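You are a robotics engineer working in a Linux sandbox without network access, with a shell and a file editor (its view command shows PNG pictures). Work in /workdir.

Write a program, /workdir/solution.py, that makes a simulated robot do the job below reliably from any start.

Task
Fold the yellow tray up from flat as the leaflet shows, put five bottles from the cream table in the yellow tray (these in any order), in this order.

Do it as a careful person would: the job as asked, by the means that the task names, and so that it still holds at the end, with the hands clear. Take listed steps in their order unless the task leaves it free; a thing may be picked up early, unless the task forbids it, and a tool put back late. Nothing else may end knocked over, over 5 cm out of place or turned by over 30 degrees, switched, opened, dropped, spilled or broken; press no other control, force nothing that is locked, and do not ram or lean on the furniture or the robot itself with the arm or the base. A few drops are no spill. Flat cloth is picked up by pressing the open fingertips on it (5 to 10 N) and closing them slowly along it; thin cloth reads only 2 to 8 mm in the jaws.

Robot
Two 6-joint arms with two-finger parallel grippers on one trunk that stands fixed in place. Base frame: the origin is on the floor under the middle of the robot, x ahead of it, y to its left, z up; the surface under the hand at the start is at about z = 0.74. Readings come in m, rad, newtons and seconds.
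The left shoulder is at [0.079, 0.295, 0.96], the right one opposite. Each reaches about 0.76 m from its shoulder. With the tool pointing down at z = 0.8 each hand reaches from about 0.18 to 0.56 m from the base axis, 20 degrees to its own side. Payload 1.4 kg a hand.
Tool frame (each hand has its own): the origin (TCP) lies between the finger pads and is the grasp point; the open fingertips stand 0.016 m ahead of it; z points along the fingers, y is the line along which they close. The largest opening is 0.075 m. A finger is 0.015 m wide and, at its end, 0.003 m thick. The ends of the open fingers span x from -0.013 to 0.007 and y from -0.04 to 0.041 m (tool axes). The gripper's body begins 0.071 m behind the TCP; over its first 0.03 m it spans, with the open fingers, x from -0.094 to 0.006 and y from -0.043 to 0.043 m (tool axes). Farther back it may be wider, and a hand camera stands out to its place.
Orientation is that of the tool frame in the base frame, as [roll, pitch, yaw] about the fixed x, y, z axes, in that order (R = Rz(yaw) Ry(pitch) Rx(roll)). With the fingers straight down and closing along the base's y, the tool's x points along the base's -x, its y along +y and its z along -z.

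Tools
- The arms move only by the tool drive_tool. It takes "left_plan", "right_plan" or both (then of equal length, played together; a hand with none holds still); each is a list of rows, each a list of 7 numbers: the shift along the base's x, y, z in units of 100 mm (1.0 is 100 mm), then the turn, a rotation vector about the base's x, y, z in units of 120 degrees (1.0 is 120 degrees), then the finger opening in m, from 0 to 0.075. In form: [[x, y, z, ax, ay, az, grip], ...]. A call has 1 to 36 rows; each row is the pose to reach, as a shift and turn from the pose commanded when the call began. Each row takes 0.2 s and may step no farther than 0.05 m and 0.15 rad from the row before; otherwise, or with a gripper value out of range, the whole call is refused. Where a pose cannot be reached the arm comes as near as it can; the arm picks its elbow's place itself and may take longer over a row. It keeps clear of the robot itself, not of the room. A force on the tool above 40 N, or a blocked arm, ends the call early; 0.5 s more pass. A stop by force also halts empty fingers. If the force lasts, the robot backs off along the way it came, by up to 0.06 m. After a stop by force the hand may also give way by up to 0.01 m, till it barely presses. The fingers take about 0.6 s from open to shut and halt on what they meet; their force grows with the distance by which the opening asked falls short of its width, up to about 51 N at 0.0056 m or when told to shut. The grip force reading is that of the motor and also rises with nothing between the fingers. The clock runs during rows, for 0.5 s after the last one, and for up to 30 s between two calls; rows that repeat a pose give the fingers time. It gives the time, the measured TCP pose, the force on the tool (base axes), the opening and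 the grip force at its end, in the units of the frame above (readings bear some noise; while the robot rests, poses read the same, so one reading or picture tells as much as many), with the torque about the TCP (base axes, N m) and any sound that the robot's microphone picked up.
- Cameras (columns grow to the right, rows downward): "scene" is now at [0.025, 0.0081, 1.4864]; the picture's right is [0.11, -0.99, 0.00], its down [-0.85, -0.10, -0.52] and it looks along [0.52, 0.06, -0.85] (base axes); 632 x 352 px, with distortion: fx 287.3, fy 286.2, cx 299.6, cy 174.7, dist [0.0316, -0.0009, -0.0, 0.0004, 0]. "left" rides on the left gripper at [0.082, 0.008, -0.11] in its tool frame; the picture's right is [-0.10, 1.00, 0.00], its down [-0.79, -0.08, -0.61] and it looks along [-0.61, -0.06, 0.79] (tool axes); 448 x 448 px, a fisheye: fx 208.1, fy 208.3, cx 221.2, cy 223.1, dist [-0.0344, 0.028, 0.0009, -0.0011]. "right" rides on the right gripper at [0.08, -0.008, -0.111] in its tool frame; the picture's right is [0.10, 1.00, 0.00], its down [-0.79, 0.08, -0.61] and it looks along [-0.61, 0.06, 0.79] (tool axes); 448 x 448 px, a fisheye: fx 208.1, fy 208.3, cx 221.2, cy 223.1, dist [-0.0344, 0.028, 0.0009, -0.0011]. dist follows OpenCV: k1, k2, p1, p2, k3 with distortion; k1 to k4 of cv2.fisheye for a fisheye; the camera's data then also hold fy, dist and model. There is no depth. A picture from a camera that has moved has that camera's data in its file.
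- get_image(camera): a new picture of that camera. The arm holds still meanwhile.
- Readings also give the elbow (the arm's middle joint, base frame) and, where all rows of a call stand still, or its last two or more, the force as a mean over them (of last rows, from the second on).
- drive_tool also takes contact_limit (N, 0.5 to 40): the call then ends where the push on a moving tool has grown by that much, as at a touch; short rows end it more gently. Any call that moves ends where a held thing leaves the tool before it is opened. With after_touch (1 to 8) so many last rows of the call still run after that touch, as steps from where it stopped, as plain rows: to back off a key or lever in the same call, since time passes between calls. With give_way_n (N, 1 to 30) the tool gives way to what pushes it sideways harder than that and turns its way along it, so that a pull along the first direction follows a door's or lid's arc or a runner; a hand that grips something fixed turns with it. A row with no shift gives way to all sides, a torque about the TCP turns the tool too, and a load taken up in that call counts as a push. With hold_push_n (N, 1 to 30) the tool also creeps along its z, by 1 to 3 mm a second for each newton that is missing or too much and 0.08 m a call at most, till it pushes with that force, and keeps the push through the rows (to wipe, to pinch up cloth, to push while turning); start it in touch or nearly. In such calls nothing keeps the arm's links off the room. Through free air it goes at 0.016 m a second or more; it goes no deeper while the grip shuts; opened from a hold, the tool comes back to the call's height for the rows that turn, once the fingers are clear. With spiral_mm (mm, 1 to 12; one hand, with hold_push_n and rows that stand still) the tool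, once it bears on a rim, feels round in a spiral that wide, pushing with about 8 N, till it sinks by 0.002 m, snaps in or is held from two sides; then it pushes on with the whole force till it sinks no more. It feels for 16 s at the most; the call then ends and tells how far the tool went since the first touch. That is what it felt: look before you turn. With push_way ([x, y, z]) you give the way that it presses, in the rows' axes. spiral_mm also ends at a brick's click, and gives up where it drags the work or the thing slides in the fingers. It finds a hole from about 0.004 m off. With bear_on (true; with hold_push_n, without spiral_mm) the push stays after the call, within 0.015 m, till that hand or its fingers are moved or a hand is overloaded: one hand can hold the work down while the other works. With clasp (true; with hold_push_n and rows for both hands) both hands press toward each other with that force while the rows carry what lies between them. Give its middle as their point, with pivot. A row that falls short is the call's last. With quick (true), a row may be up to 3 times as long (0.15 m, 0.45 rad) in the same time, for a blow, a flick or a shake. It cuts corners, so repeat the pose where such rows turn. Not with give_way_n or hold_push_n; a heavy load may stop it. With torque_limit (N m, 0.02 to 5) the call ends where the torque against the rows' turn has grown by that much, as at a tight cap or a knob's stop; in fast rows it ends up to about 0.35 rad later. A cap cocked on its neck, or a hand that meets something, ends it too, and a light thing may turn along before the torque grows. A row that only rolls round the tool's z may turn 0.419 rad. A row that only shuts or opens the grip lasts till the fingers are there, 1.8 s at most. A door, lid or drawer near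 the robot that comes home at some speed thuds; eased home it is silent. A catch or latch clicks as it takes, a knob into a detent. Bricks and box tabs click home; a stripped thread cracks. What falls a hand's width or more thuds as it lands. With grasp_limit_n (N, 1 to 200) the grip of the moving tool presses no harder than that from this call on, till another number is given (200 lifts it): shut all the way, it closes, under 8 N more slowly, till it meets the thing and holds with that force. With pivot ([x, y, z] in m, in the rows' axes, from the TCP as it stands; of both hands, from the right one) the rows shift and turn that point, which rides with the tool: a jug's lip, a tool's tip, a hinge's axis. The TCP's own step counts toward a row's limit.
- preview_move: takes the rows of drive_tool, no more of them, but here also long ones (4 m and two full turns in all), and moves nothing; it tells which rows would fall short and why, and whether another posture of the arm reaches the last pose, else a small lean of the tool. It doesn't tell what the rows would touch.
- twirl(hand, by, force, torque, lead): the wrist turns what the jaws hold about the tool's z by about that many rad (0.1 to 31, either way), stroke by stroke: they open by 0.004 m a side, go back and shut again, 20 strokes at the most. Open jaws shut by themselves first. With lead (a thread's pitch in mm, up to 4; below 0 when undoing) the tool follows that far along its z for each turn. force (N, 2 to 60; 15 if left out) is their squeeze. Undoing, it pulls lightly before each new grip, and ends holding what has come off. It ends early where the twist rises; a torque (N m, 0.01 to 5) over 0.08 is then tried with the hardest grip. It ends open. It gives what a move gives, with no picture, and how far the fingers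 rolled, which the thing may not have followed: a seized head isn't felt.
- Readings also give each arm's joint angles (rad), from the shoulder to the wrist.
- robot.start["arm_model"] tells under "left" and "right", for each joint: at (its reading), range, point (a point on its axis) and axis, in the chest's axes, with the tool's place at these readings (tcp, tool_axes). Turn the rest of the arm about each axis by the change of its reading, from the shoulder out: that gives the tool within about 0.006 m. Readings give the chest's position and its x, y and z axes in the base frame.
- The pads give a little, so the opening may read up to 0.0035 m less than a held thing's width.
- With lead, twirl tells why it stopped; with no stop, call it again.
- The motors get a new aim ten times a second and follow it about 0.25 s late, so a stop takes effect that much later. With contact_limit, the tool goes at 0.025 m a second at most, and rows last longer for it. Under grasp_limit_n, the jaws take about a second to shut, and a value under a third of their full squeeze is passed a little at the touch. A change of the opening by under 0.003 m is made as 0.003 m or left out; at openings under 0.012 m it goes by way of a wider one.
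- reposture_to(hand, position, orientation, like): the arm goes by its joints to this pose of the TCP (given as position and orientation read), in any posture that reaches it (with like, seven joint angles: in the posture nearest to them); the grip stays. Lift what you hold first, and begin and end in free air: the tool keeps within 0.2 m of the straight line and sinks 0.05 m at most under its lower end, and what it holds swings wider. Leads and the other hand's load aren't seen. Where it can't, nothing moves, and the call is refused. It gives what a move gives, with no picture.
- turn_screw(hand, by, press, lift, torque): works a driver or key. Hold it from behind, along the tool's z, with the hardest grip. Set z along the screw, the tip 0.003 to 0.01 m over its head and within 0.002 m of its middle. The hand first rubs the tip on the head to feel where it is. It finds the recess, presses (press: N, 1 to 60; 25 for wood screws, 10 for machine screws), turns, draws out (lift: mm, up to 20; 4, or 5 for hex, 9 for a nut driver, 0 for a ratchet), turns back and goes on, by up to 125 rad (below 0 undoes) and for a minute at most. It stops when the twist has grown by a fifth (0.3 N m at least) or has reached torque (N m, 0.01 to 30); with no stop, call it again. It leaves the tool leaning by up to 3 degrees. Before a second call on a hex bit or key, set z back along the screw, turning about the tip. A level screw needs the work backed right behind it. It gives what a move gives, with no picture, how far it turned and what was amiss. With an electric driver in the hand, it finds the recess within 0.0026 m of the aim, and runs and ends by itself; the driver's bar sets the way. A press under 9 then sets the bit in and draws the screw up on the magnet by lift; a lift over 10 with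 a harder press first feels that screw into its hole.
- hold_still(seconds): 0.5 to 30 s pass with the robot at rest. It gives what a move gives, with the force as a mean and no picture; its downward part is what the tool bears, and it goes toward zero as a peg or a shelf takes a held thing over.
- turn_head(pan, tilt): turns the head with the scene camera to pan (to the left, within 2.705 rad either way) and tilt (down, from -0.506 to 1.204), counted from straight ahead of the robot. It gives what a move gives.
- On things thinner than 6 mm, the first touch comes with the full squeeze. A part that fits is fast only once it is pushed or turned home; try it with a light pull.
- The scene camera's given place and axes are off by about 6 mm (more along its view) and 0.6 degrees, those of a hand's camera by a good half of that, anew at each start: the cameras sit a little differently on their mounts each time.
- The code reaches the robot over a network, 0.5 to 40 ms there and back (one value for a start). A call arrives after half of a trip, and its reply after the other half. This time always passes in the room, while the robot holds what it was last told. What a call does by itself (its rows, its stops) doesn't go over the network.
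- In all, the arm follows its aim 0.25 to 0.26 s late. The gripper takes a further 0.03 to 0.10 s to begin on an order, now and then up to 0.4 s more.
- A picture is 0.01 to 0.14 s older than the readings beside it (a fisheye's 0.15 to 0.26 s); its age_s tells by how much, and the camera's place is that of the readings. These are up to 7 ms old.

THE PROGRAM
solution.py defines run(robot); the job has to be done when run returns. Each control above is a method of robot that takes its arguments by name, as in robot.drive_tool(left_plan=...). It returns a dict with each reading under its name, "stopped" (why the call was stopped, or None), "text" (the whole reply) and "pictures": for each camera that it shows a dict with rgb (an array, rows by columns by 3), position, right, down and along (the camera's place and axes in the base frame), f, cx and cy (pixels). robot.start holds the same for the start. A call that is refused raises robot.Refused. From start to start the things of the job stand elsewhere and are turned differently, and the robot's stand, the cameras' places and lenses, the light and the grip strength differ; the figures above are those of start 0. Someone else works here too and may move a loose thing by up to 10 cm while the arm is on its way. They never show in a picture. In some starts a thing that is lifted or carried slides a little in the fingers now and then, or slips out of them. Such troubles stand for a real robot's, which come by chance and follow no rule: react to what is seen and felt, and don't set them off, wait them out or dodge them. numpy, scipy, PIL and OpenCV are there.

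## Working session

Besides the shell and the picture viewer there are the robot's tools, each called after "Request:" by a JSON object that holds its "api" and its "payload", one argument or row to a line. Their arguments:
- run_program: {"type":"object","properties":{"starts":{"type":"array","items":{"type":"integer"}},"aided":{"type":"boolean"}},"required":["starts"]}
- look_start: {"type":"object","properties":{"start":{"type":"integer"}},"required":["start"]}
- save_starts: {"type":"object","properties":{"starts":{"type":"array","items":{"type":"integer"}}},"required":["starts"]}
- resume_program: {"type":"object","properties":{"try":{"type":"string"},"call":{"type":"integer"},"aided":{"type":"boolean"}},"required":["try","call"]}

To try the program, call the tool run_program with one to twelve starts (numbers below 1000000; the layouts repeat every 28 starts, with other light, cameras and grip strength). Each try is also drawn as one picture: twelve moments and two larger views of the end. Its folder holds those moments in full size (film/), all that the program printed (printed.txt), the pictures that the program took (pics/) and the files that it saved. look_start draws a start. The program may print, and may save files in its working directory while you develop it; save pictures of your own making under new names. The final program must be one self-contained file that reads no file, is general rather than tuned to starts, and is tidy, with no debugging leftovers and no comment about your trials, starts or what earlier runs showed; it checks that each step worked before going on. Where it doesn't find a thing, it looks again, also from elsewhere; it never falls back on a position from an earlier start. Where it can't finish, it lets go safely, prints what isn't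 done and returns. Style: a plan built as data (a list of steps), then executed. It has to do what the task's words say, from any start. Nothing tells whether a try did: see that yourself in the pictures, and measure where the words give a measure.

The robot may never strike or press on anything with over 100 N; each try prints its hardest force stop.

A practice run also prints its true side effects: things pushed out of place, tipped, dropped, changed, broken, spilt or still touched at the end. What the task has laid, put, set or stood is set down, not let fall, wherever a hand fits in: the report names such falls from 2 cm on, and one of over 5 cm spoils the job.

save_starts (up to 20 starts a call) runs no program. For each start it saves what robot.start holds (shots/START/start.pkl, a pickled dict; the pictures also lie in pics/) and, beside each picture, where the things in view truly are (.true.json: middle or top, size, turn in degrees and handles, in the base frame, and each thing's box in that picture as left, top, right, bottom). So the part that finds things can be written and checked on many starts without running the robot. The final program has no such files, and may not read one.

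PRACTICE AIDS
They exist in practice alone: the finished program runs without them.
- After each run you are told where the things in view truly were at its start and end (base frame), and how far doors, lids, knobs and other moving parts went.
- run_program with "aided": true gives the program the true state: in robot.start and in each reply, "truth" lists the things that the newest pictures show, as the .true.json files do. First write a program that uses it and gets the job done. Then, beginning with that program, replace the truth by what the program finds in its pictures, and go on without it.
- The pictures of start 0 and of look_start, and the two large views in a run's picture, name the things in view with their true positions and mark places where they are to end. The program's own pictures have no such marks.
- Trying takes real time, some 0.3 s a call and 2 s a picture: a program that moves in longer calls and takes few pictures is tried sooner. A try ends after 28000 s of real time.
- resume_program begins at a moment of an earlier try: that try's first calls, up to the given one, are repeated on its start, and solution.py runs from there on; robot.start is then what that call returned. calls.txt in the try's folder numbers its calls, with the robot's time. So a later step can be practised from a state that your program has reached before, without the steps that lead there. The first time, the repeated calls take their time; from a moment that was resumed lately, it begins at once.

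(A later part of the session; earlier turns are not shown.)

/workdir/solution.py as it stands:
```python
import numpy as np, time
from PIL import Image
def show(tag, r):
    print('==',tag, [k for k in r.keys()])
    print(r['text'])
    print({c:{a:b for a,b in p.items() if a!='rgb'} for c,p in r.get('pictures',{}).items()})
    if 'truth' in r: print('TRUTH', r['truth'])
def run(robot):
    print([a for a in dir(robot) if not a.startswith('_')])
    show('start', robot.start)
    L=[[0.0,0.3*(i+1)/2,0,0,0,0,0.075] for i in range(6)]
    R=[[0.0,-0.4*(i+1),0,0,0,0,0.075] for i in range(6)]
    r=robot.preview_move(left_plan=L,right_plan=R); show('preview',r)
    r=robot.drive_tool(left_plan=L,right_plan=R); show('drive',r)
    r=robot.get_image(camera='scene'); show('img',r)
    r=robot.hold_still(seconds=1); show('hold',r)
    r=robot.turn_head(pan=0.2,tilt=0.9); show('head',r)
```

Request:
{"api": "run_program", "payload": {
  "starts": [0],
  "aided": true
}}

```text
start 0: the program ran to its end; ended at 4 s after 5 calls; force stops 0; side effects: none; picture: runs/004_start0/film.png
truly, at the start (base frame, m): yellow tray middle [0.451, 0.109, 0.741], turned 118.0 degrees; bottle middle [0.394, 0.347, 0.778], turned -95.0 degrees; yellow tray inside top [0.448, 0.107, 0.743], turned 118.0 degrees; bottle middle [0.499, -0.203, 0.778], turned -56.0 degrees; bottle middle [0.438, 0.415, 0.778], turned -27.0 degrees; bottle middle [0.624, 0.343, 0.778], turned 54.0 degrees; bottle middle [0.379, -0.2, 0.778], turned 156.0 degrees; yellow tray right back ear middle [0.305, 0.19, 0.741], turned to 0.0 degrees (shut 90.0, open 0.0); yellow tray back wall middle [0.369, 0.065, 0.741], turned to 0.0 degrees (shut 90.0, open 0.0); yellow tray right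 wall top middle [0.374, 0.255, 0.741], turned to 0.0 degrees (shut 90.0, open 0.0); yellow tray right outer wall middle [0.387, 0.23, 0.741], turned to 0.0 degrees (shut 90.0, open 0.0); yellow tray right inner wall middle [0.362, 0.278, 0.741], turned to 0.0 degrees (shut 90.0, open 0.0); yellow tray left back ear middle [0.436, -0.058, 0.741], turned to 0.0 degrees (shut 90.0, open 0.0); yellow tray right front ear middle [0.467, 0.276, 0.741], turned to 0.0 degrees (shut 90.0, open 0.0); yellow tray left outer wall middle [0.516, -0.013, 0.741], turned to 0.0 degrees (shut 90.0, open 0.0); yellow tray left wall top middle [0.529, -0.037, 0.741], turned to 0.0 degrees (shut 90.0, open 0.0)
truly, at the end (base frame, m): yellow tray middle [0.451, 0.109, 0.741], turned 118.0 degrees; bottle middle [0.394, 0.347, 0.778], turned -95.0 degrees; yellow tray inside top [0.448, 0.107, 0.743], turned 118.0 degrees; bottle middle [0.499, -0.203, 0.778], turned -56.0 degrees; bottle middle [0.438, 0.415, 0.778], turned -27.0 degrees; bottle middle [0.624, 0.343, 0.778], turned 54.0 degrees; bottle middle [0.379, -0.2, 0.778], turned 156.0 degrees; deer card middle [0.353, -0.402, 0.824], turned -90.0 degrees; yellow tray right inner wall middle [0.362, 0.278, 0.741], turned to 0.0 degrees (shut 90.0, open 0.0); yellow tray right wall top middle [0.374, 0.255, 0.741], turned to 0.0 degrees (shut 90.0, open 0.0); fish card middle [0.415, -0.48, 0.824], turned -90.0 degrees; yellow tray right outer wall middle [0.387, 0.23, 0.741], turned to 0.0 degrees (shut 90.0, open 0.0); yellow tray right back ear middle [0.305, 0.19, 0.741], turned to 0.0 degrees (shut 90.0, open 0.0); yellow tray right front ear middle [0.467, 0.276, 0.741], turned to 0.0 degrees (shut 90.0, open 0.0);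 yellow tray left back ear middle [0.436, -0.058, 0.741], turned to 0.0 degrees (shut 90.0, open 0.0); yellow tray back wall middle [0.369, 0.065, 0.741], turned to 0.0 degrees (shut 90.0, open 0.0)
truly, parts that move: yellow tray right back ear turns from 90 (shut) to 0 (open) degrees: 0 at the start, 0 to 0 on the way, 0 at the end; yellow tray back wall turns from 90 (shut) to 0 (open) degrees: 0 at the start, 0 to 0 on the way, 0 at the end; yellow tray right wall top turns from 90 (shut) to 0 (open) degrees: 0 at the start, 0 to 0 on the way, 0 at the end; yellow tray right outer wall turns from 90 (shut) to 0 (open) degrees: 0 at the start, 0 to 0 on the way, 0 at the end; yellow tray right inner wall turns from 90 (shut) to 0 (open) degrees: 0 at the start, 0 to 0 on the way, 0 at the end; yellow tray left back ear turns from 90 (shut) to 0 (open) degrees: 0 at the start, 0 to 0 on the way, 0 at the end; yellow tray right front ear turns from 90 (shut) to 0 (open) degrees: 0 at the start, 0 to 0 on the way, 0 at the end; yellow tray left outer wall turns from 90 (shut) to 0 (open) degrees: 0 at the start, 0 to 0 on the way, 0 at the end
94, 0.347, 0.778], 'size': [0.038, 0.038, 0.076], 'yaw': -95.0, 'tilt': 0, 'foot_top_z': [0.74, 0.816]}, {'name': 'yellow tray inside', 'top': [0.448, 0.107, 0.743], 'size': [0.182, 0.111], 'yaw': 118.0}, {'name': 'bottle', 'centre': [0.499, -0.203, 0.778], 'size': [0.038, 0.038, 0.076], 'yaw': -56.0, 'tilt': 0, 'foot_top_z': [0.74, 0.816]}, {'name': 'bottle', 'centre': [0.438, 0.415, 0.778], 'size': [0.038, 0.038, 0.076], 'yaw': -27.0, 'tilt': 0, 'foot_top_z': [0.74, 0.816]}, {'name': 'bottle', 'centre': [0.624, 0.343, 0.778], 'size': [0.038, 0.038, 0.076], 'yaw': 54.0, 'tilt': 0, 'foot_top_z': [0.74, 0.816]}, {'name': 'bottle',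 'centre': [0.379, -0.2, 0.778], 'size': [0.038, 0.038, 0.076], 'yaw': 156.0, 'tilt': 0, 'foot_top_z': [0.74, 0.816]}, {'name': 'deer card', 'centre': [0.353, -0.402, 0.824], 'size': [0.077, 0.001, 0.118], 'yaw': -90.0, 'tilt': 3, 'foot_top_z': [0.765, 0.883]}, {'name': 'yellow tray right inner wall', 'centre': [0.362, 0.278, 0.741], 'handles': [[0.354, 0.292, 0.741]], 'moves': 'turns', 'axis': [0.88, 0.47, 0.0], 'pivot': [0.373, 0.257, 0.741], 'now': 0.0, 'shut_open': [90.0, 0.0]}, {'name': 'yellow tray right wall top', 'centre': [0.374, 0.255, 0.741], 'moves': 'turns', 'axis': [0.88, 0.47, 0.0], 'pivot': [0.376, 0.251, 0.741], 'now': 0.0, 'shut_open': [90.0, 0.0]}, {'name': 'fish card', 'centre': [0.415, -0.48, 0.824], 'size': [0.077, 0.001, 0.118], 'yaw': -90.0, 'tilt': 3, 'foot_top_z': [0.765, 0.883]}, {'name': 'yellow tray right outer wall', 'centre': [0.387, 0.23, 0.741], 'moves': 'turns', 'axis': [0.88, 0.47, 0.0], 'pivot': [0.398, 0.209, 0.741], 'now': 0.0, 'shut_open': [90.0, 0.0]}, {'name': 'yellow tray right back ear', 'centre': [0.305, 0.19, 0.741], 'handles': [[0.296, 0.215, 0.741]], 'moves': 'turns', 'axis': [0.88, 0.47, 0.0], 'pivot': [0.317, 0.162, 0.741], 'now': 0.0, 'shut_open': [90.0, 0.0]}, {'name': 'yellow tray right front ear', 'centre': [0.467, 0.276, 0.741], 'handles': [[0.451, 0.297, 0.741]], 'moves': 'turns', 'axis': [0.88, 0.47, 0.0], 'pivot': [0.483, 0.25, 0.741], 'now': 0.0, 'shut_open': [90.0, 0.0]}, {'name': 'yellow tray left back ear', 'centre': [0.436, -0.058, 0.741], 'handles': [[0.452, -0.08, 0.741]], 'moves': 'turns', 'axis': [-0.88, -0.47, 0.0], 'pivot': [0.42, -0.032, 0.741], 'now': 0.0, 'shut_open': [90.0, 0.0]}, {'name': 'yellow tray back wall', 'centre': [0.369, 0.065, 0.741], 'moves': 'turns', 'axis': [-0.47, 0.88, 0.0], 'pivot':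 [0.39, 0.077, 0.741], 'now': 0.0, 'shut_open': [90.0, 0.0]}]
```

```bash
cd /workdir; ls -R runs/004_start0 | head -40; grep -v TRUTH runs/004_start0/printed.txt | cut -c1-700 | sed -n '1,2p;22,75p'; cat runs/004_start0/calls.txt | cut -c1-200
```

```text
runs/004_start0:
calls.txt
film
film.png
pics
printed.txt
solution.py

runs/004_start0/film:
00_0s.png
01_0s.png
02_0s.png
03_2s.png
04_2s.png
05_2s.png
06_2s.png
07_2s.png
08_2s.png
09_4s.png
10_4s.png
11_4s.png

runs/004_start0/pics:
000_left.json
000_left.png
000_right.json
000_right.png
000_scene.json
000_scene.png
003_scene.json
003_scene.png
['Refused', 'start']
== start ['stopped', 'text', 'time', 'left_position', 'left_orientation', 'left_contact_force', 'left_wrist_torque', 'left_grip_width', 'left_gripper_force', 'left_joint angles', 'left_elbow', 'right_position', 'right_orientation', 'right_contact_force', 'right_wrist_torque', 'right_grip_width', 'right_gripper_force', 'right_joint angles', 'right_elbow', 'chest position', 'chest axes', 'head pan, tilt', 'truth', 'pictures', 'arm_model']
head pan, tilt: [0.113, 1.021]
{'scene': {'position': array([0.025 , 0.0081, 1.4864]), 'right': array([ 0.113 , -0.9936,  0.    ]), 'down': array([-0.8468, -0.0963, -0.523 ]), 'along': array([ 0.5197,  0.0591, -0.8523]), 'f': 287.3, 'cx': 299.6, 'cy': 174.7, 'fy': 286.2, 'dist': array([ 0.0316, -0.0009, -0.    ,  0.0004,  0.    ]), 'model': 'radial', 'age_s': 0.05}, 'right': {'position': array([ 0.189 , -0.0562,  1.0627]), 'right': array([-0.1021,  0.9948,  0.0046]), 'down': array([0.7782, 0.077 , 0.6232]), 'along': array([ 0.6197,  0.0673, -0.782 ]), 'f': 208.1, 'cx': 221.2, 'cy': 223.1, 'fy': 208.3, 'dist': array([-0.0344,  0.028 ,  0.0009, -0.0011]), 'model': 'fisheye', 'age_s': 0.218}, 'left': {'position': array([0.24
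== preview ['stopped', 'text', 'every row is in reach', 'truth', 'pictures']
every row is in reach
{}
== drive ['stopped', 'text', 'time', 'left_position', 'left_orientation', 'left_contact_force', 'left_wrist_torque', 'left_grip_width', 'left_gripper_force', 'left_joint angles', 'left_elbow', 'right_position', 'right_orientation', 'right_contact_force', 'right_wrist_torque', 'right_grip_width', 'right_gripper_force', 'right_joint angles', 'right_elbow', "left joints allow a turn about the tool's z of", "right joints allow a turn about the tool's z of", 'chest position', 'chest axes', 'head pan, tilt', 'truth', 'pictures']
time: 1.8
left_position: [0.3276, 0.3102, 0.9945]
left_orientation: [-3.135, -0.007, 3.142]
left_contact_force: [5.8, 0.1, 2.6]
left_wrist_torque: [0.04, 0.05, -0.02]
left_grip_width: 0.075
left_gripper_force: 0.0
left_joint angles: [-0.037, 0.157, 0.0, 1.599, 1.391, 1.564, -0.037]
left_elbow: [0.1209, 0.3019, 1.221]
right_position: [0.2734, -0.2895, 0.9529]
right_orientation: [-3.131, 0.004, -3.14]
right_contact_force: [4.3, 1.5, 1.6]
right_wrist_torque: [-0.06, 0.12, -0.08]
right_grip_width: 0.075
right_gripper_force: 0.0
right_joint angles: [0.047, -0.051, 0.0, 1.984, 1.206, 1.581, 0.045]
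right_elbow: [0.0659, -0.2999, 1.2239]
left joints allow a turn about the tool's z of: [2.094, -2.094]
right joints allow a turn about the tool's z of: [2.094, -2.269]
chest position: [-0.0, 0.0002, 0.9602]
chest axes: [[1.0, 0.0, 0.0], [0.0, 1.0, 0.0], [0.0, 0.0, 1.0]]
head pan, tilt: [0.113, 1.021]
{}
== img ['stopped', 'text', 'taken', 'truth', 'pictures']
taken
{'scene': {'position': array([0.025 , 0.008 , 1.4864]), 'right': array([ 0.1132, -0.9936,  0.    ]), 'down': array([-0.8468, -0.0965, -0.5231]), 'along': array([ 0.5197,  0.0592, -0.8523]), 'f': 287.3, 'cx': 299.6, 'cy': 174.7, 'fy': 286.2, 'dist': array([ 0.0316, -0.0009, -0.    ,  0.0004,  0.    ]), 'model': 'radial', 'age_s': 0.042}}
== hold ['stopped', 'text', 'time', 'left_position', 'left_orientation', 'left_contact_force', 'left_mean force', 'left_wrist_torque', 'left_grip_width', 'left_gripper_force', 'left_joint angles', 'left_elbow', 'right_position', 'right_orientation', 'right_contact_force', 'right_mean force', 'right_wrist_torque', 'right_grip_width', 'right_gripper_force', 'right_joint angles', 'right_elbow', 'chest position', 'chest axes', 'head pan, tilt', 'truth', 'pictures']
time: 3.3
left_position: [0.3273, 0.3107, 0.9944]
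left_orientation: [-3.135, -0.007, -3.14]
left_contact_force: [3.7, -0.8, 1.9]
left_mean force: [3.62, -0.69, 1.12]
left_wrist_torque: [0.04, 0.01, 0.07]
left_grip_width: 0.075
left_gripper_force: 0.0
left_joint angles: [-0.038, 0.157, 0.0, 1.599, 1.393, 1.566, -0.037]
left_elbow: [0.1209, 0.3019, 1.221]
right_position: [0.2732, -0.2895, 0.9528]
right_orientation: [-3.131, 0.004, -3.14]
right_contact_force: [2.6, 0.2, 0.6]
right_mean force: [2.55, 0.83, 0.48]
right_wrist_torque: [-0.07, 0.04, -0.05]
right_grip_width: 0.075
right_gripper_force: 0.0
right_joint angles: [0.047, -0.051, 0.0, 1.984, 1.206, 1.581, 0.045]
right_elbow: [0.0671, -0.2999, 1.224]
chest position: [-0.0, 0.0002, 0.9602]
chest axes: [[1.0, 0.0, 0.0], [0.0, 1.0, 0.0], [0.0, 0.0, 1.0]]
1 0.0 s preview_move
2 1.8 s drive_tool
3 1.8 s get_image
4 3.3 s hold_still
5 4.4 s turn_head
```

View /workdir/runs/004_start0/film.png

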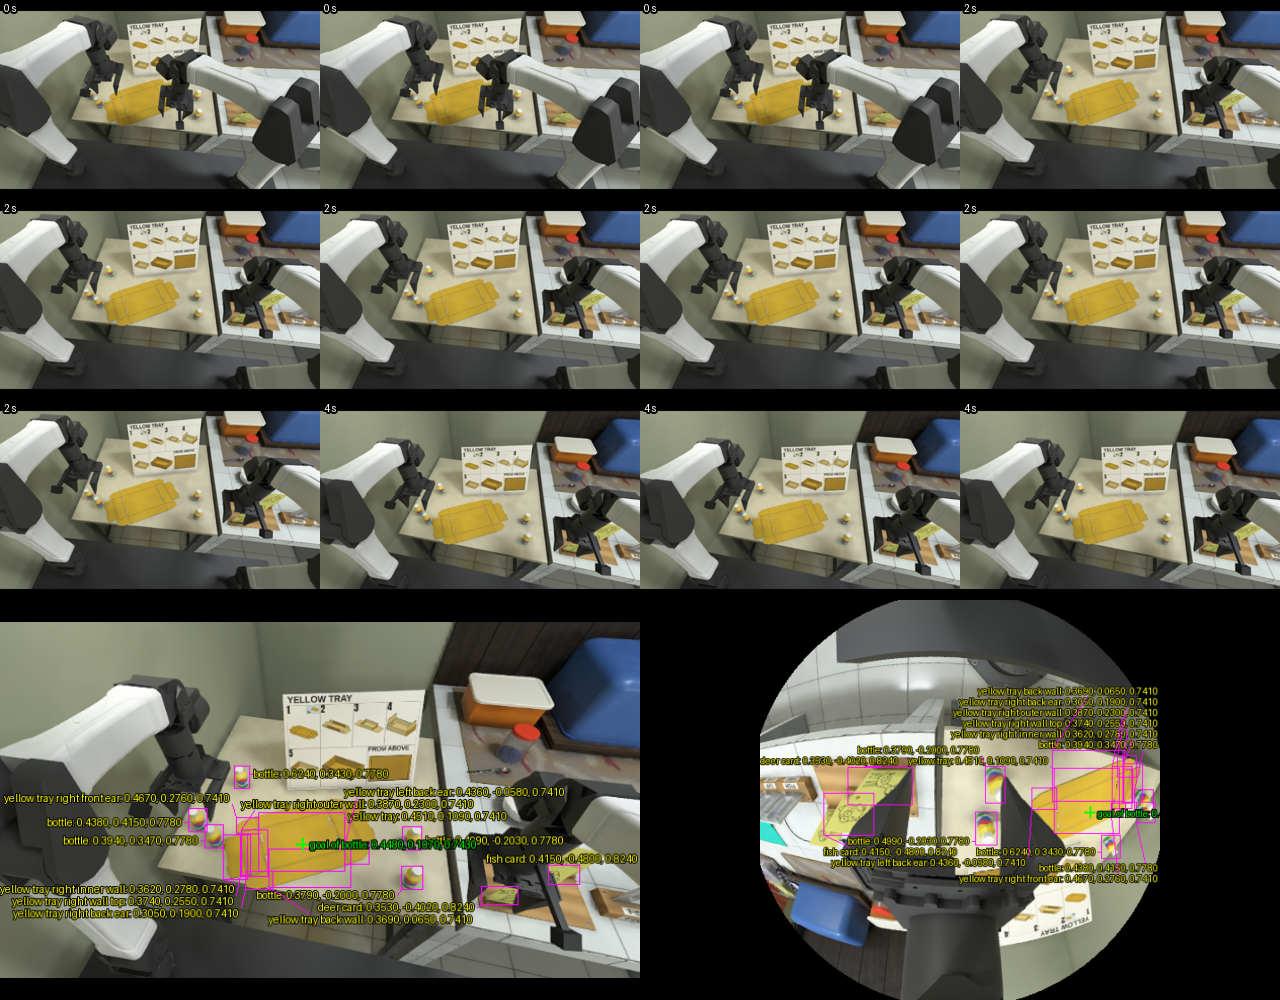

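```bash
cd /workdir; mkdir -p dev; cat > dev/lib0.py <<'E'
import numpy as np, cv2, json, pickle, math
from scipy.spatial.transform import Rotation as Rot
np.set_printoptions(precision=4, suppress=True, linewidth=200)
A=np.array
def rv(v): return Rot.from_rotvec(v).as_matrix()
def logR(R): return Rot.from_matrix(R).as_rotvec()
def Rx(d): return rv([math.radians(d),0,0])
def Ry(d): return rv([0,math.radians(d),0])
def Rz(d): return rv([0,0,math.radians(d)])
DOWN=np.diag([-1.,1,-1])
def unit(v): v=A(v,float); return v/np.linalg.norm(v)
class Kin:
    def __init__(s, m, chest):
        k=[0,1,3,4,5,6]
        s.at=A(m['at'])[k]; s.rng=A(m['range'])[k]; s.pt=A(m['point'])[k]+chest
        s.ax=A([unit(a) for a in A(m['axis'])[k]]); s.tcp=A(m['tcp'])+chest
        u,_,vt=np.linalg.svd(A(m['tool_axes']).T); s.R=u@vt
    def fk(s,q,full=False):
        R=np.eye(3); t=np.zeros(3); P=[];X=[]
        for i in range(6):
            P.append(R@s.pt[i]+t); X.append(R@s.ax[i])
            Ri=cv2.Rodrigues(s.ax[i]*(q[i]-s.at[i]))[0]
            t=R@(s.pt[i]-Ri@s.pt[i])+t; R=R@Ri
        p=R@s.tcp+t; R=R@s.R
        return (p,R,A(P),A(X)) if full else (p,R)
    def jac(s,q):
        p,R,P,X=s.fk(q,True)
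        return np.vstack([np.cross(X,p-P).T,X.T])
    def ik(s,p,R,q=None,n=40):
        q=s.at.copy() if q is None else A(q,float)
        for _ in range(n):
            pp,RR,P,X=s.fk(q,True)
            e=np.r_[p-pp,0.2*cv2.Rodrigues(R@RR.T)[0].ravel()]
            if np.linalg.norm(e)<1e-4: break
            J=np.vstack([np.cross(X,pp-P).T,0.2*X.T])
            d=J.T@np.linalg.solve(J@J.T+1e-4*np.eye(6),e)
            q=np.clip(q+d*min(1,0.5/np.abs(d).max()),s.rng[:,0],s.rng[:,1])
        return q,np.linalg.norm(e)
SIDES=('left','right')
class Bot:
    def __init__(s,robot):
        s.r=robot; s.last=robot.start; s.truth={}; s.n=0
        s.cmd={h:s.pose(h) for h in SIDES}
        s.grip={h:0.075 for h in SIDES}
        s.take(robot.start)
    def take(s,r):
        if 'left_position' in r: s.last=r
        for t in r.get('truth',[]):
            if t['name']!='bottle': s.truth[t['name'].replace('yellow tray','').strip()]=t
        s.now=r.get('truth',[])
        return r
    def pose(s,h):
        return A(s.last[h+'_position']),Rot.from_euler('xyz',s.last[h+'_orientation']).as_matrix()
    def q(s,h): return A(s.last[h+'_joint angles'])[[0,1,3,4,5,6]]
    def force(s,h): return A(s.last.get(h+'_mean force',s.last[h+'_contact_force']))
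    def path(s,paths,step=0.04,astep=0.14,hold=0,**kw):
        """paths: hand -> list of (p,R,grip); all lists of the same length"""
        cur={h:(*s.cmd[h],s.grip[h]) for h in paths}
        rows={h:[] for h in paths}
        for i in range(len(next(iter(paths.values())))):
            nxt={h:tuple(c if v is None else v for v,c in zip(paths[h][i],cur[h])) for h in paths}
            n=max(max(1,math.ceil(np.linalg.norm(A(nxt[h][0])-cur[h][0])/step-1e-6),math.ceil(np.linalg.norm(logR(nxt[h][1]@cur[h][1].T))/astep-1e-6)) for h in paths)
            for h in paths:
                a,b=cur[h],nxt[h]; w=logR(b[1]@a[1].T)
                for k in range(1,n+1):
                    f=k/n; rows[h].append((a[0]+(A(b[0])-a[0])*f,rv(w*f)@a[1],a[2]+(b[2]-a[2])*f))
            cur={h:(A(nxt[h][0],float),nxt[h][1],nxt[h][2]) for h in paths}
        for h in paths: rows[h]+= [rows[h][-1]]*hold
        N=len(next(iter(rows.values())))
        for i in range(0,N,36):
            args={}
            for h in paths:
                p0,R0=s.cmd[h]
                args[h+'_plan']=[[*map(float,(p-p0)*10),*map(float,logR(R@R0.T)/math.radians(120)),float(min(.075,max(0,g)))] for p,R,g in rows[h][i:i+36]]
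            r=s.take(s.r.drive_tool(**args,**kw))
            for h in paths:
                e=rows[h][min(N,i+36)-1]; s.cmd[h]=(e[0],e[1]); s.grip[h]=e[2]
            extra=[l for l in r['text'].split('\n') if not l.startswith(('left_','right_','chest','head','time','left joints','right joints'))]
            if extra: print('   note:',extra, 'stopped=',r['stopped'])
            if r['stopped']:
                for h in paths: s.cmd[h]=s.pose(h)
                return r
        return r
    def move(s,h,p=None,R=None,g=None,**kw): return s.path({h:[(p,R,g)]},**kw)
    def pic(s,c,name=None):
        r=s.take(s.r.get_image(camera=c)); p=r['pictures'][c]
        if name:
            cv2.imwrite(f'x_{name}.png',p['rgb'][:,:,::-1])
            pickle.dump(dict(pic=p,last={k:v for k,v in s.last.items() if k not in('pictures',)},truth=s.now,cmd=s.cmd),open(f'x_{name}.pkl','wb'))
        return p
    def show(s,h,tag=''):
        p,R=s.pose(h)
        print(f"{tag} t={s.last['time']} {h} p={p} err={np.round((p-s.cmd[h][0])*1000,1)} aerr={np.round(np.degrees(logR(R@s.cmd[h][1].T)),1)} F={s.force(h)} w={s.last[h+'_grip_width']}")
    def angles(s):
        return {t['name'].replace('yellow tray ',''):t['now'] for t in s.now if 'now' in t}
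    def tray(s):
        t=s.truth['']; yaw=t['yaw']%180
        return A([*t['centre'][:2],0.74]),Rz(yaw-90)
E
cat > dev/e1.py <<'E'
def run(robot):
    b=Bot(robot)
    c,T=b.tray()
    b.path({'left':[([.33,.33,1.0],DOWN,.075)],'right':[([.3,-.25,1.0],DOWN,.075)]})
    b.pic('scene','s0')
    # leaflet close
    b.move('left',[.55,.12,.95],Ry(-35)@DOWN); b.show('left'); b.pic('left','leaf')
    b.move('left',[.62,.12,.92],Ry(-40)@DOWN); b.show('left'); b.pic('left','leaf2')
    b.move('left',[.45,.12,.95],DOWN)
    b.move('left',c+T@[0.0,.13,.10],T@DOWN,0.075); b.show('left'); b.pic('left','end1')
    b.move('left',c+T@[0.0,.15,.05],T@Rz(-90)@DOWN,0.075); b.show('left'); b.pic('left','end2')
    b.move('left',c+T@[-0.04,.15,.04],T@DOWN,0.0); b.show('left'); b.pic('left','end3')
    b.move('left',[.35,.08,.88],DOWN,0.04)
    b.move('right',[.36,-.09,.93],Rz(90)@Ry(-25)@DOWN); b.show('right'); b.pic('right','fing1')
    b.move('left',[.35,.08,.88],Rz(-90)@DOWN,0.04); b.pic('right','fing2'); b.pic('scene','s1')
    b.move('left',[.35,.08,.88],Rz(-90)@DOWN,0.0); b.pic('right','fing3')
E
cat > mk.sh <<'E'
#!/bin/bash
cat "$@" > /workdir/solution.py; python3 -m py_compile /workdir/solution.py
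E
chmod +x mk.sh; ./mk.sh dev/lib0.py dev/e1.py
```

```text
(no output)
```

Request:
{"api": "run_program", "payload": {
  "starts": [0],
  "aided": true
}}

```text
start 0: the program ran to its end; ended at 22 s after 21 calls; force stops 0; side effects: none; picture: runs/005_start0/film.png
truly, at the start (base frame, m): yellow tray middle [0.451, 0.109, 0.741], turned 118.0 degrees; bottle middle [0.394, 0.347, 0.778], turned -95.0 degrees; yellow tray inside top [0.448, 0.107, 0.743], turned 118.0 degrees; bottle middle [0.499, -0.203, 0.778], turned -56.0 degrees; bottle middle [0.438, 0.415, 0.778], turned -27.0 degrees; bottle middle [0.624, 0.343, 0.778], turned 54.0 degrees; bottle middle [0.379, -0.2, 0.778], turned 156.0 degrees; yellow tray right back ear middle [0.305, 0.19, 0.741], turned to 0.0 degrees (shut 90.0, open 0.0); yellow tray back wall middle [0.369, 0.065, 0.741], turned to 0.0 degrees (shut 90.0, open 0.0); yellow tray right wall top middle [0.374, 0.255, 0.741], turned to 0.0 degrees (shut 90.0, open 0.0); yellow tray right outer wall middle [0.387, 0.23, 0.741], turned to 0.0 degrees (shut 90.0, open 0.0); yellow tray right inner wall middle [0.362, 0.278, 0.741], turned to 0.0 degrees (shut 90.0, open 0.0); yellow tray left back ear middle [0.436, -0.058, 0.741], turned to 0.0 degrees (shut 90.0, open 0.0); yellow tray right front ear middle [0.467, 0.276, 0.741], turned to 0.0 degrees (shut 90.0, open 0.0); yellow tray left outer wall middle [0.516, -0.013, 0.741], turned to 0.0 degrees (shut 90.0, open 0.0); yellow tray left wall top middle [0.529, -0.037, 0.741], turned to 0.0 degrees (shut 90.0, open 0.0)
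truly, at the end (base frame, m): yellow tray middle [0.451, 0.109, 0.741], turned 118.0 degrees; bottle middle [0.394, 0.347, 0.778], turned -95.0 degrees; yellow tray inside top [0.448, 0.107, 0.743], turned 118.0 degrees; bottle middle [0.499, -0.203, 0.778], turned -56.0 degrees; bottle middle [0.438, 0.415, 0.778], turned -27.0 degrees; bottle middle [0.379, -0.2, 0.778], turned 156.0 degrees; yellow tray back wall middle [0.369, 0.065, 0.741], turned to 0.0 degrees (shut 90.0, open 0.0); yellow tray right back ear middle [0.305, 0.19, 0.741], turned to 0.0 degrees (shut 90.0, open 0.0); yellow tray right outer wall middle [0.387, 0.23, 0.741], turned to 0.0 degrees (shut 90.0, open 0.0); yellow tray left back ear middle [0.436, -0.058, 0.741], turned to 0.0 degrees (shut 90.0, open 0.0); yellow tray right wall top middle [0.374, 0.255, 0.741], turned to 0.0 degrees (shut 90.0, open 0.0); yellow tray left outer wall middle [0.516, -0.013, 0.741], turned to 0.0 degrees (shut 90.0, open 0.0); yellow tray front wall middle [0.534, 0.152, 0.741], turned to 0.0 degrees (shut 90.0, open 0.0); yellow tray right inner wall middle [0.362, 0.278, 0.741], turned to 0.0 degrees (shut 90.0, open 0.0); yellow tray left wall top middle [0.529, -0.037, 0.741], turned to 0.0 degrees (shut 90.0, open 0.0); yellow tray right front ear middle [0.467, 0.276, 0.741], turned to 0.0 degrees (shut 90.0, open 0.0)
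truly, parts that move: yellow tray right back ear turns from 90 (shut) to 0 (open) degrees: 0 at the start, 0 to 0 on the way, 0 at the end; yellow tray back wall turns from 90 (shut) to 0 (open) degrees: 0 at the start, 0 to 0 on the way, 0 at the end; yellow tray right wall top turns from 90 (shut) to 0 (open) degrees: 0 at the start, 0 to 0 on the way, 0 at the end; yellow tray right outer wall turns from 90 (shut) to 0 (open) degrees: 0 at the start, 0 to 0 on the way, 0 at the end; yellow tray right inner wall turns from 90 (shut) to 0 (open) degrees: 0 at the start, 0 to 0 on the way, 0 at the end; yellow tray left back ear turns from 90 (shut) to 0 (open) degrees: 0 at the start, 0 to 0 on the way, 0 at the end; yellow tray right front ear turns from 90 (shut) to 0 (open) degrees: 0 at the start, 0 to 0 on the way, 0 at the end; yellow tray left outer wall turns from 90 (shut) to 0 (open) degrees: 0 at the start, 0 to 0 on the way, 0 at the end
 t=4.1 left p=[0.5488 0.1219 0.9526] err=[-1.2  1.9  2.6] aerr=[-0.1  0.2 -0.1] F=[ 4.5 -1.6  2.5] w=0.075
 t=5.0 left p=[0.6163 0.1181 0.9251] err=[-3.7 -1.9  5.1] aerr=[-0.4 -0.1  0.1] F=[-12.6   3.4  -2.2] w=0.075
   note: ['left hand out of reach, approached as far as the arm can: row 5 (row 5: joint 4 at its end (1 is at the shoulder); short by 0.011 m and 0.052 rad)'] stopped= None
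 t=8.1 left p=[0.4001 0.2253 0.8333] err=[10.1  1.5 -6.7] aerr=[ 1.4 -2.  -0.6] F=[ 8.3 -1.  -0.1] w=0.075
 t=11.0 left p=[0.3921 0.2453 0.7894] err=[11.5  3.9 -0.6] aerr=[-2.2 -1.6  0.8] F=[ 2.4  0.5 -0.1] w=0.075
 t=13.9 left p=[0.3525 0.222  0.7741] err=[ 7.2 -0.7 -5.9] aerr=[ 1.2 -1.6 -0.7] F=[ 2.9 -0.4 -0.5] w=0.0
 t=18.4 right p=[ 0.3568 -0.0958  0.9301] err=[-3.2 -5.8  0.1] aerr=[-0.8  0.7 -0.9] F=[-5.  -2.9 -1.8] w=0.075
   note: ['left hand out of reach, approached as far as the arm can: row 12 (row 12: the arm would meet the other arm; short by 0.001 m and 0.122 rad)'] stopped= None
```

```bash
cd /workdir; cat > dev/mont.py <<'E'
import sys,cv2,glob,numpy as np,os
# mont.py run cols scale names...
run=sys.argv[1]; cols=int(sys.argv[2]); sc=float(sys.argv[3]); names=sys.argv[4:]
d=sorted(glob.glob(f'/workdir/runs/{run}*'))[-1] if run!='last' else sorted(glob.glob('/workdir/runs/*'),key=lambda s:int(os.path.basename(s).split('_')[0]))[-1]
fs=[]
for n in names or ['*']:
    fs+=sorted(glob.glob(f'{d}/**/x_{n}.png',recursive=True)) or sorted(glob.glob(f'{d}/{n}.png'))
ims=[]
for f in fs:
    im=cv2.imread(f)
    if im.shape[1]==632 and os.environ.get('CROP'):
        x0,y0,x1,y1=map(int,os.environ['CROP'].split(',')); im=im[y0:y1,x0:x1]; k=448/im.shape[1]; im=cv2.resize(im,None,fx=k*sc,fy=k*sc,interpolation=cv2.INTER_CUBIC)
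    else: im=cv2.resize(im,None,fx=sc,fy=sc,interpolation=cv2.INTER_CUBIC if sc>1 else cv2.INTER_AREA)
    cv2.putText(im,os.path.basename(f)[:-4].replace('x_',''),(4,16),0,.55,(0,0,255),2); ims.append(im)
H=max(i.shape[0] for i in ims); W=max(i.shape[1] for i in ims)
rows=(len(ims)+cols-1)//cols
out=np.zeros((rows*H,cols*W,3),np.uint8)
for k,i in enumerate(ims): out[k//cols*H:k//cols*H+i.shape[0],k%cols*W:k%cols*W+i.shape[1]]=i
cv2.imwrite('/workdir/tmp/m.png',out); print(d,out.shape)
E
ls runs/005_start0; python3 dev/mont.py last 3 1.4 leaf2 end1 end2 end3 fing1 fing2
```

```text
calls.txt
film
film.png
pics
printed.txt
solution.py
x_end1.pkl
x_end1.png
x_end2.pkl
x_end2.png
x_end3.pkl
x_end3.png
x_fing1.pkl
x_fing1.png
x_fing2.pkl
x_fing2.png
x_fing3.pkl
x_fing3.png
x_leaf.pkl
x_leaf.png
x_leaf2.pkl
x_leaf2.png
x_s0.pkl
x_s0.png
x_s1.pkl
x_s1.png
/workdir/runs/005_start0 (1254, 1881, 3)
```

View /workdir/tmp/m.png

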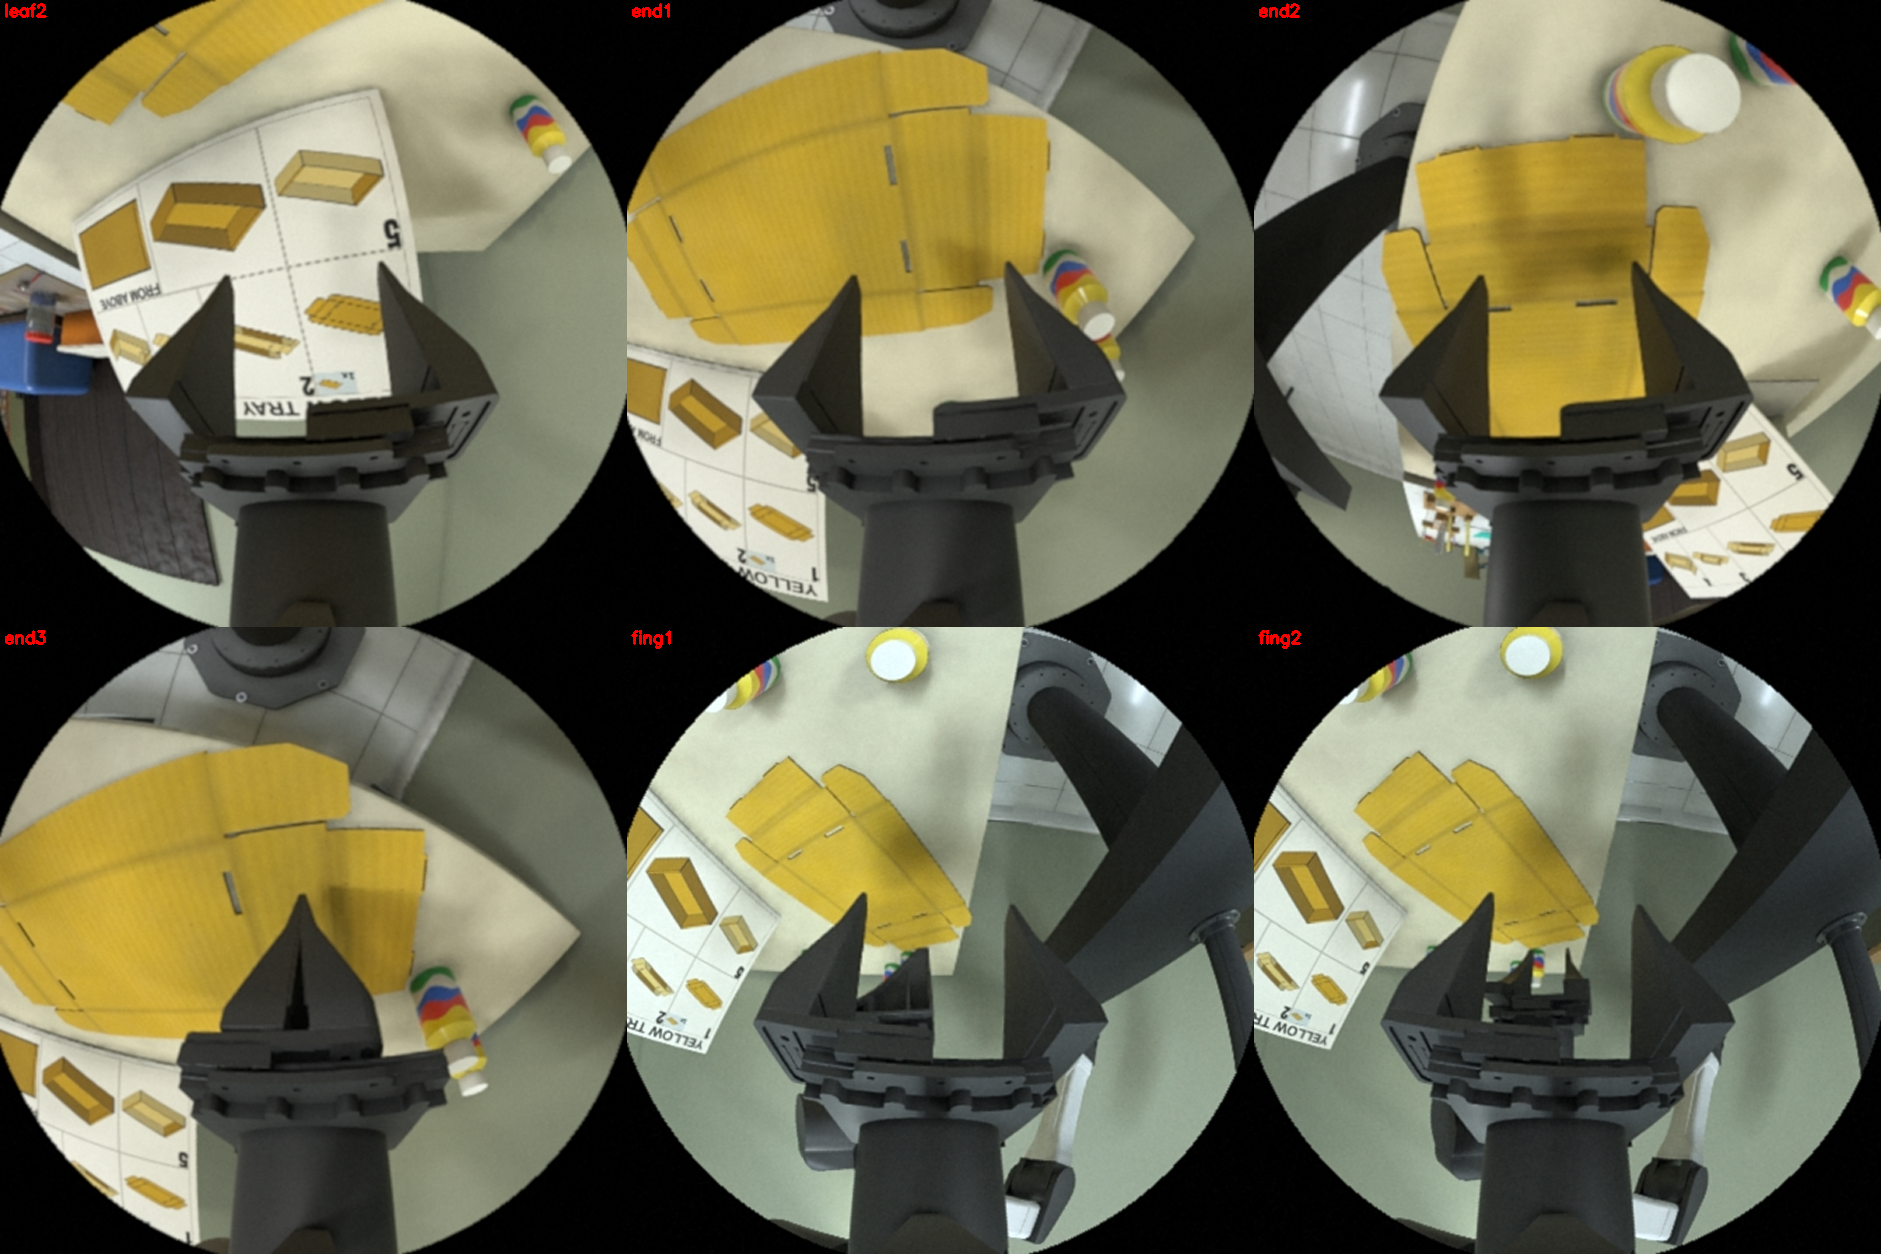

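```bash
cd /workdir; cat > dev/cam0.py <<'E'
class Cam:
    def __init__(s,pic):
        s.img=pic['rgb']; s.p=A(pic['position'],float)
        u,_,vt=np.linalg.svd(A([pic['right'],pic['down'],pic['along']]).T); s.R=u@vt
        s.f=A([pic['f'],pic.get('fy',pic['f'])]); s.c=A([pic['cx'],pic['cy']]); s.d=A(pic.get('dist',[0]*5),float); s.fish=pic.get('model')=='fisheye'
    def proj(s,P,p=None,R=None):
        X=(A(P,float)-(s.p if p is None else p))@(s.R if R is None else R); d=s.d
        if s.fish:
            r=np.hypot(X[...,0],X[...,1])+1e-12; th=np.arctan2(r,X[...,2]); t2=th*th
            xy=X[...,:2]*(th*(1+t2*(d[0]+t2*(d[1]+t2*(d[2]+t2*d[3]))))/r)[...,None]
        else:
            z=np.maximum(X[...,2],1e-3); x=X[...,0]/z; y=X[...,1]/z; r2=x*x+y*y; k=1+r2*(d[0]+r2*(d[1]+r2*d[4]))
            xy=np.stack([x*k+2*d[2]*x*y+d[3]*(r2+2*x*x),y*k+d[2]*(r2+2*y*y)+2*d[3]*x*y],-1)
        return xy*s.f+s.c
    def ray(s,uv):
        xy=(A(uv,float)-s.c)/s.f; d=s.d; r=np.hypot(xy[...,0],xy[...,1])+1e-12; th=r.copy()
        if s.fish:
            for _ in range(12): t2=th*th; th=r/(1+t2*(d[0]+t2*(d[1]+t2*(d[2]+t2*d[3]))))
            X=np.concatenate([xy*(np.sin(th)/r)[...,None],np.cos(th)[...,None]],-1)
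        else:
            X=cv2.undistortPoints(xy.reshape(-1,1,2),np.eye(3),d).reshape(xy.shape); X=np.concatenate([X,np.ones_like(X[...,:1])],-1); X/=np.linalg.norm(X,axis=-1,keepdims=True)
        return X@s.R.T
    def hit(s,uv,z):
        r=s.ray(uv); return s.p+r*((z-s.p[2])/r[...,2])[...,None]
    def plan(s,c,T,xs,ys,z):
        X,Y=np.meshgrid(xs,ys,indexing='ij'); P=c+np.stack([X,Y,0*X+z],-1)@T.T
        uv=s.proj(P).astype(np.float32); return cv2.remap(s.img,uv[...,0],uv[...,1],cv2.INTER_CUBIC)
E
cat > tmp/r1.py <<'E'
exec(open('dev/lib0.py').read()); exec(open('dev/cam0.py').read())
out=[]
for n in ['s0','end1','end2','fing1']:
    d=pickle.load(open(f'runs/005_start0/x_{n}.pkl','rb')); cam=Cam(d['pic'])
    xs=np.arange(.14,-.14,-.0006); ys=np.arange(.26,-.26,-.0006)
    im=cam.plan(A([.451,.109,.74]),Rz(28),xs,ys,.003)[:,:,::-1].copy()
    f=lambda x,y:(int(round((.26-y)/.0006)),int(round((.14-x)/.0006)))
    for y in (.113,.1615,.168,.215):
        for s in (1,-1): cv2.line(im,f(.03,s*y),f(-.03,s*y),(255,0,0),1)
    for x in (.069,.117):
        for s in (1,-1): cv2.line(im,f(s*x,.05),f(s*x,-.05),(255,0,0),1)
    out.append(im)
cv2.imwrite('tmp/m.png',np.vstack([np.hstack(out[:2]),np.hstack(out[2:])]))
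E
python3 tmp/r1.py
```

```text
(no output)
```

View /workdir/tmp/m.png

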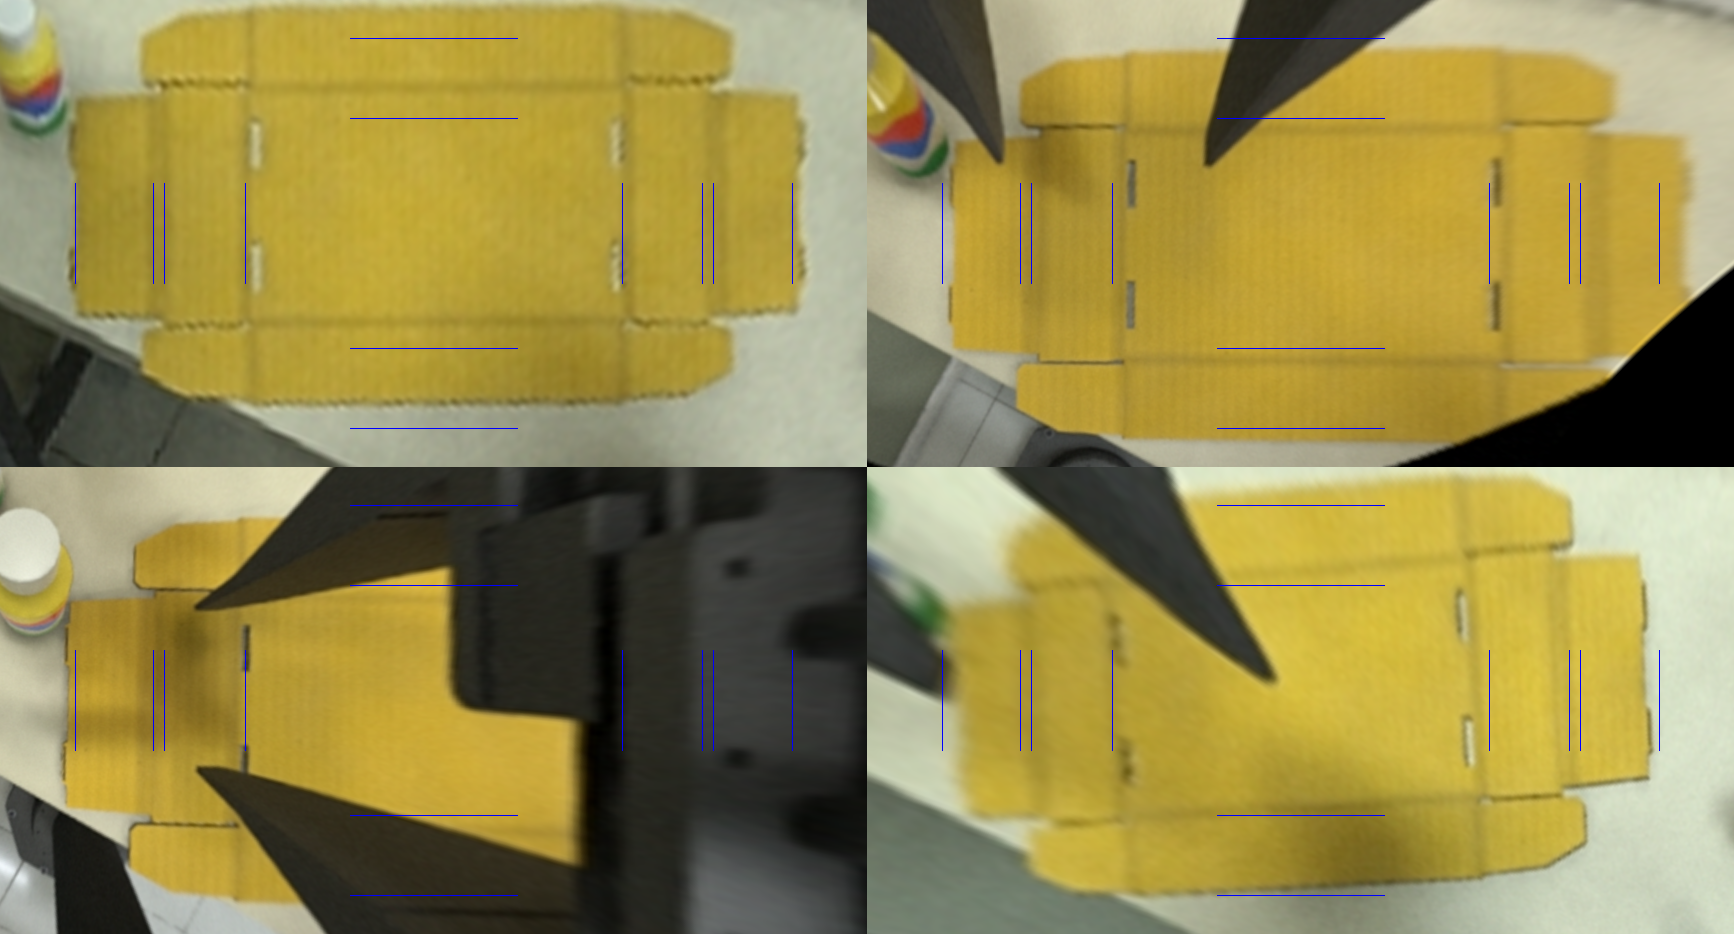

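```bash
cd /workdir; cat > tmp/ws.py <<'E'
exec(open('dev/lib0.py').read())
d=pickle.load(open('shots/0/start.pkl','rb'))
K=Kin(d['arm_model']['left'],A(d['chest position']))
for z in (.76,.80,.86,.92):
  s=f'z={z}: '
  for r in (.15,.2,.25,.3,.35,.4,.45,.5,.55,.6,.65,.7):
    ok=[t for t in range(-90,65,5) if K.ik(A([.06+r,.3,z]),Ry(t)@DOWN,n=60)[1]<1e-3]
    s+=f' r{r}:[{min(ok) if ok else None},{max(ok) if ok else None}]'
  print(s)
E
python3 tmp/ws.py
cat > dev/e2.py <<'E'
def tilt(az,t,roll=0):
    """tool pointing down, leaning by t deg so that the fingers point toward azimuth az"""
    return Rz(az)@Ry(-t)@Rz(roll)@DOWN
TIP=A([-.003,0,.016])
def at(p,R): return A(p)-R@TIP
def run(robot):
    b=Bot(robot)
    b.path({'left':[([.3,.4,.95],DOWN,.075)],'right':[([.3,-.3,.95],DOWN,.075)]})
    b.pic('scene'); print(b.angles())
    c,T=b.tray()
    RR=T@tilt(60,25); RL=T@tilt(-70,35)
    b.path({'right':[(at(c+T@[0,0.0,.1],RR),RR,0),(at(c+T@[0,0.0,.03],RR),RR,0)],'left':[(at(c+T@[0,.235,.14],RL),RL,0),(at(c+T@[0,.235,.1],RL),RL,0)]})
    b.show('right')
    b.move('right',at(c+T@[0,0,-.03],RR),step=.005,contact_limit=5); b.show('right','touch')
    b.move('right',hold=5,hold_push_n=12,bear_on=True); b.show('right','bear')
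    b.pic('right','h1'); b.pic('left','l0')
    b.move('left',at(c+T@[0,.235,.03],RL)); b.show('left')
    b.move('left',at(c+T@[0,.235,-.03],RL),step=.005,contact_limit=5); b.show('left','touch')
    b.pic('left','l1');b.pic('scene','s1')
    p0=b.cmd['left'][0]
    for i in range(1,9):
        b.move('left',p0+T@[0,-.004*i,-.002]); b.show('left'); print(b.angles(),b.truth['']['centre'])
    b.pic('left','l2')
    p0=b.cmd['left'][0]
    for i in range(1,9):
        b.move('left',p0+T@[0,-.002*i,.005*i]); b.show('left'); print(b.angles(),b.truth['']['centre'])
    b.pic('left','l3');b.pic('scene','s3'); b.show('right')
E
./mk.sh dev/lib0.py dev/e2.py
```

```text
z=0.76:  r0.15:[-20,60] r0.2:[-30,60] r0.25:[-45,50] r0.3:[-55,40] r0.35:[-60,30] r0.4:[-65,20] r0.45:[-70,10] r0.5:[-80,-5] r0.55:[-85,-15] r0.6:[-90,-30] r0.65:[-90,-40] r0.7:[-90,-55]
z=0.8:  r0.15:[-30,60] r0.2:[-35,55] r0.25:[-45,45] r0.3:[-60,35] r0.35:[-65,25] r0.4:[-70,15] r0.45:[-75,5] r0.5:[-80,-5] r0.55:[-85,-15] r0.6:[-90,-30] r0.65:[-90,-40] r0.7:[-90,-55]
z=0.86:  r0.15:[-45,60] r0.2:[-50,50] r0.25:[-55,40] r0.3:[-65,30] r0.35:[-75,20] r0.4:[-80,10] r0.45:[-80,0] r0.5:[-85,-10] r0.55:[-90,-20] r0.6:[-90,-30] r0.65:[-90,-45] r0.7:[-90,-55]
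z=0.92:  r0.15:[-55,40] r0.2:[-65,35] r0.25:[-70,25] r0.3:[-75,20] r0.35:[-85,10] r0.4:[-85,5] r0.45:[-90,-5] r0.5:[-90,-15] r0.55:[-90,-25] r0.6:[-90,-35] r0.65:[-90,-45] r0.7:[-90,-60]
```

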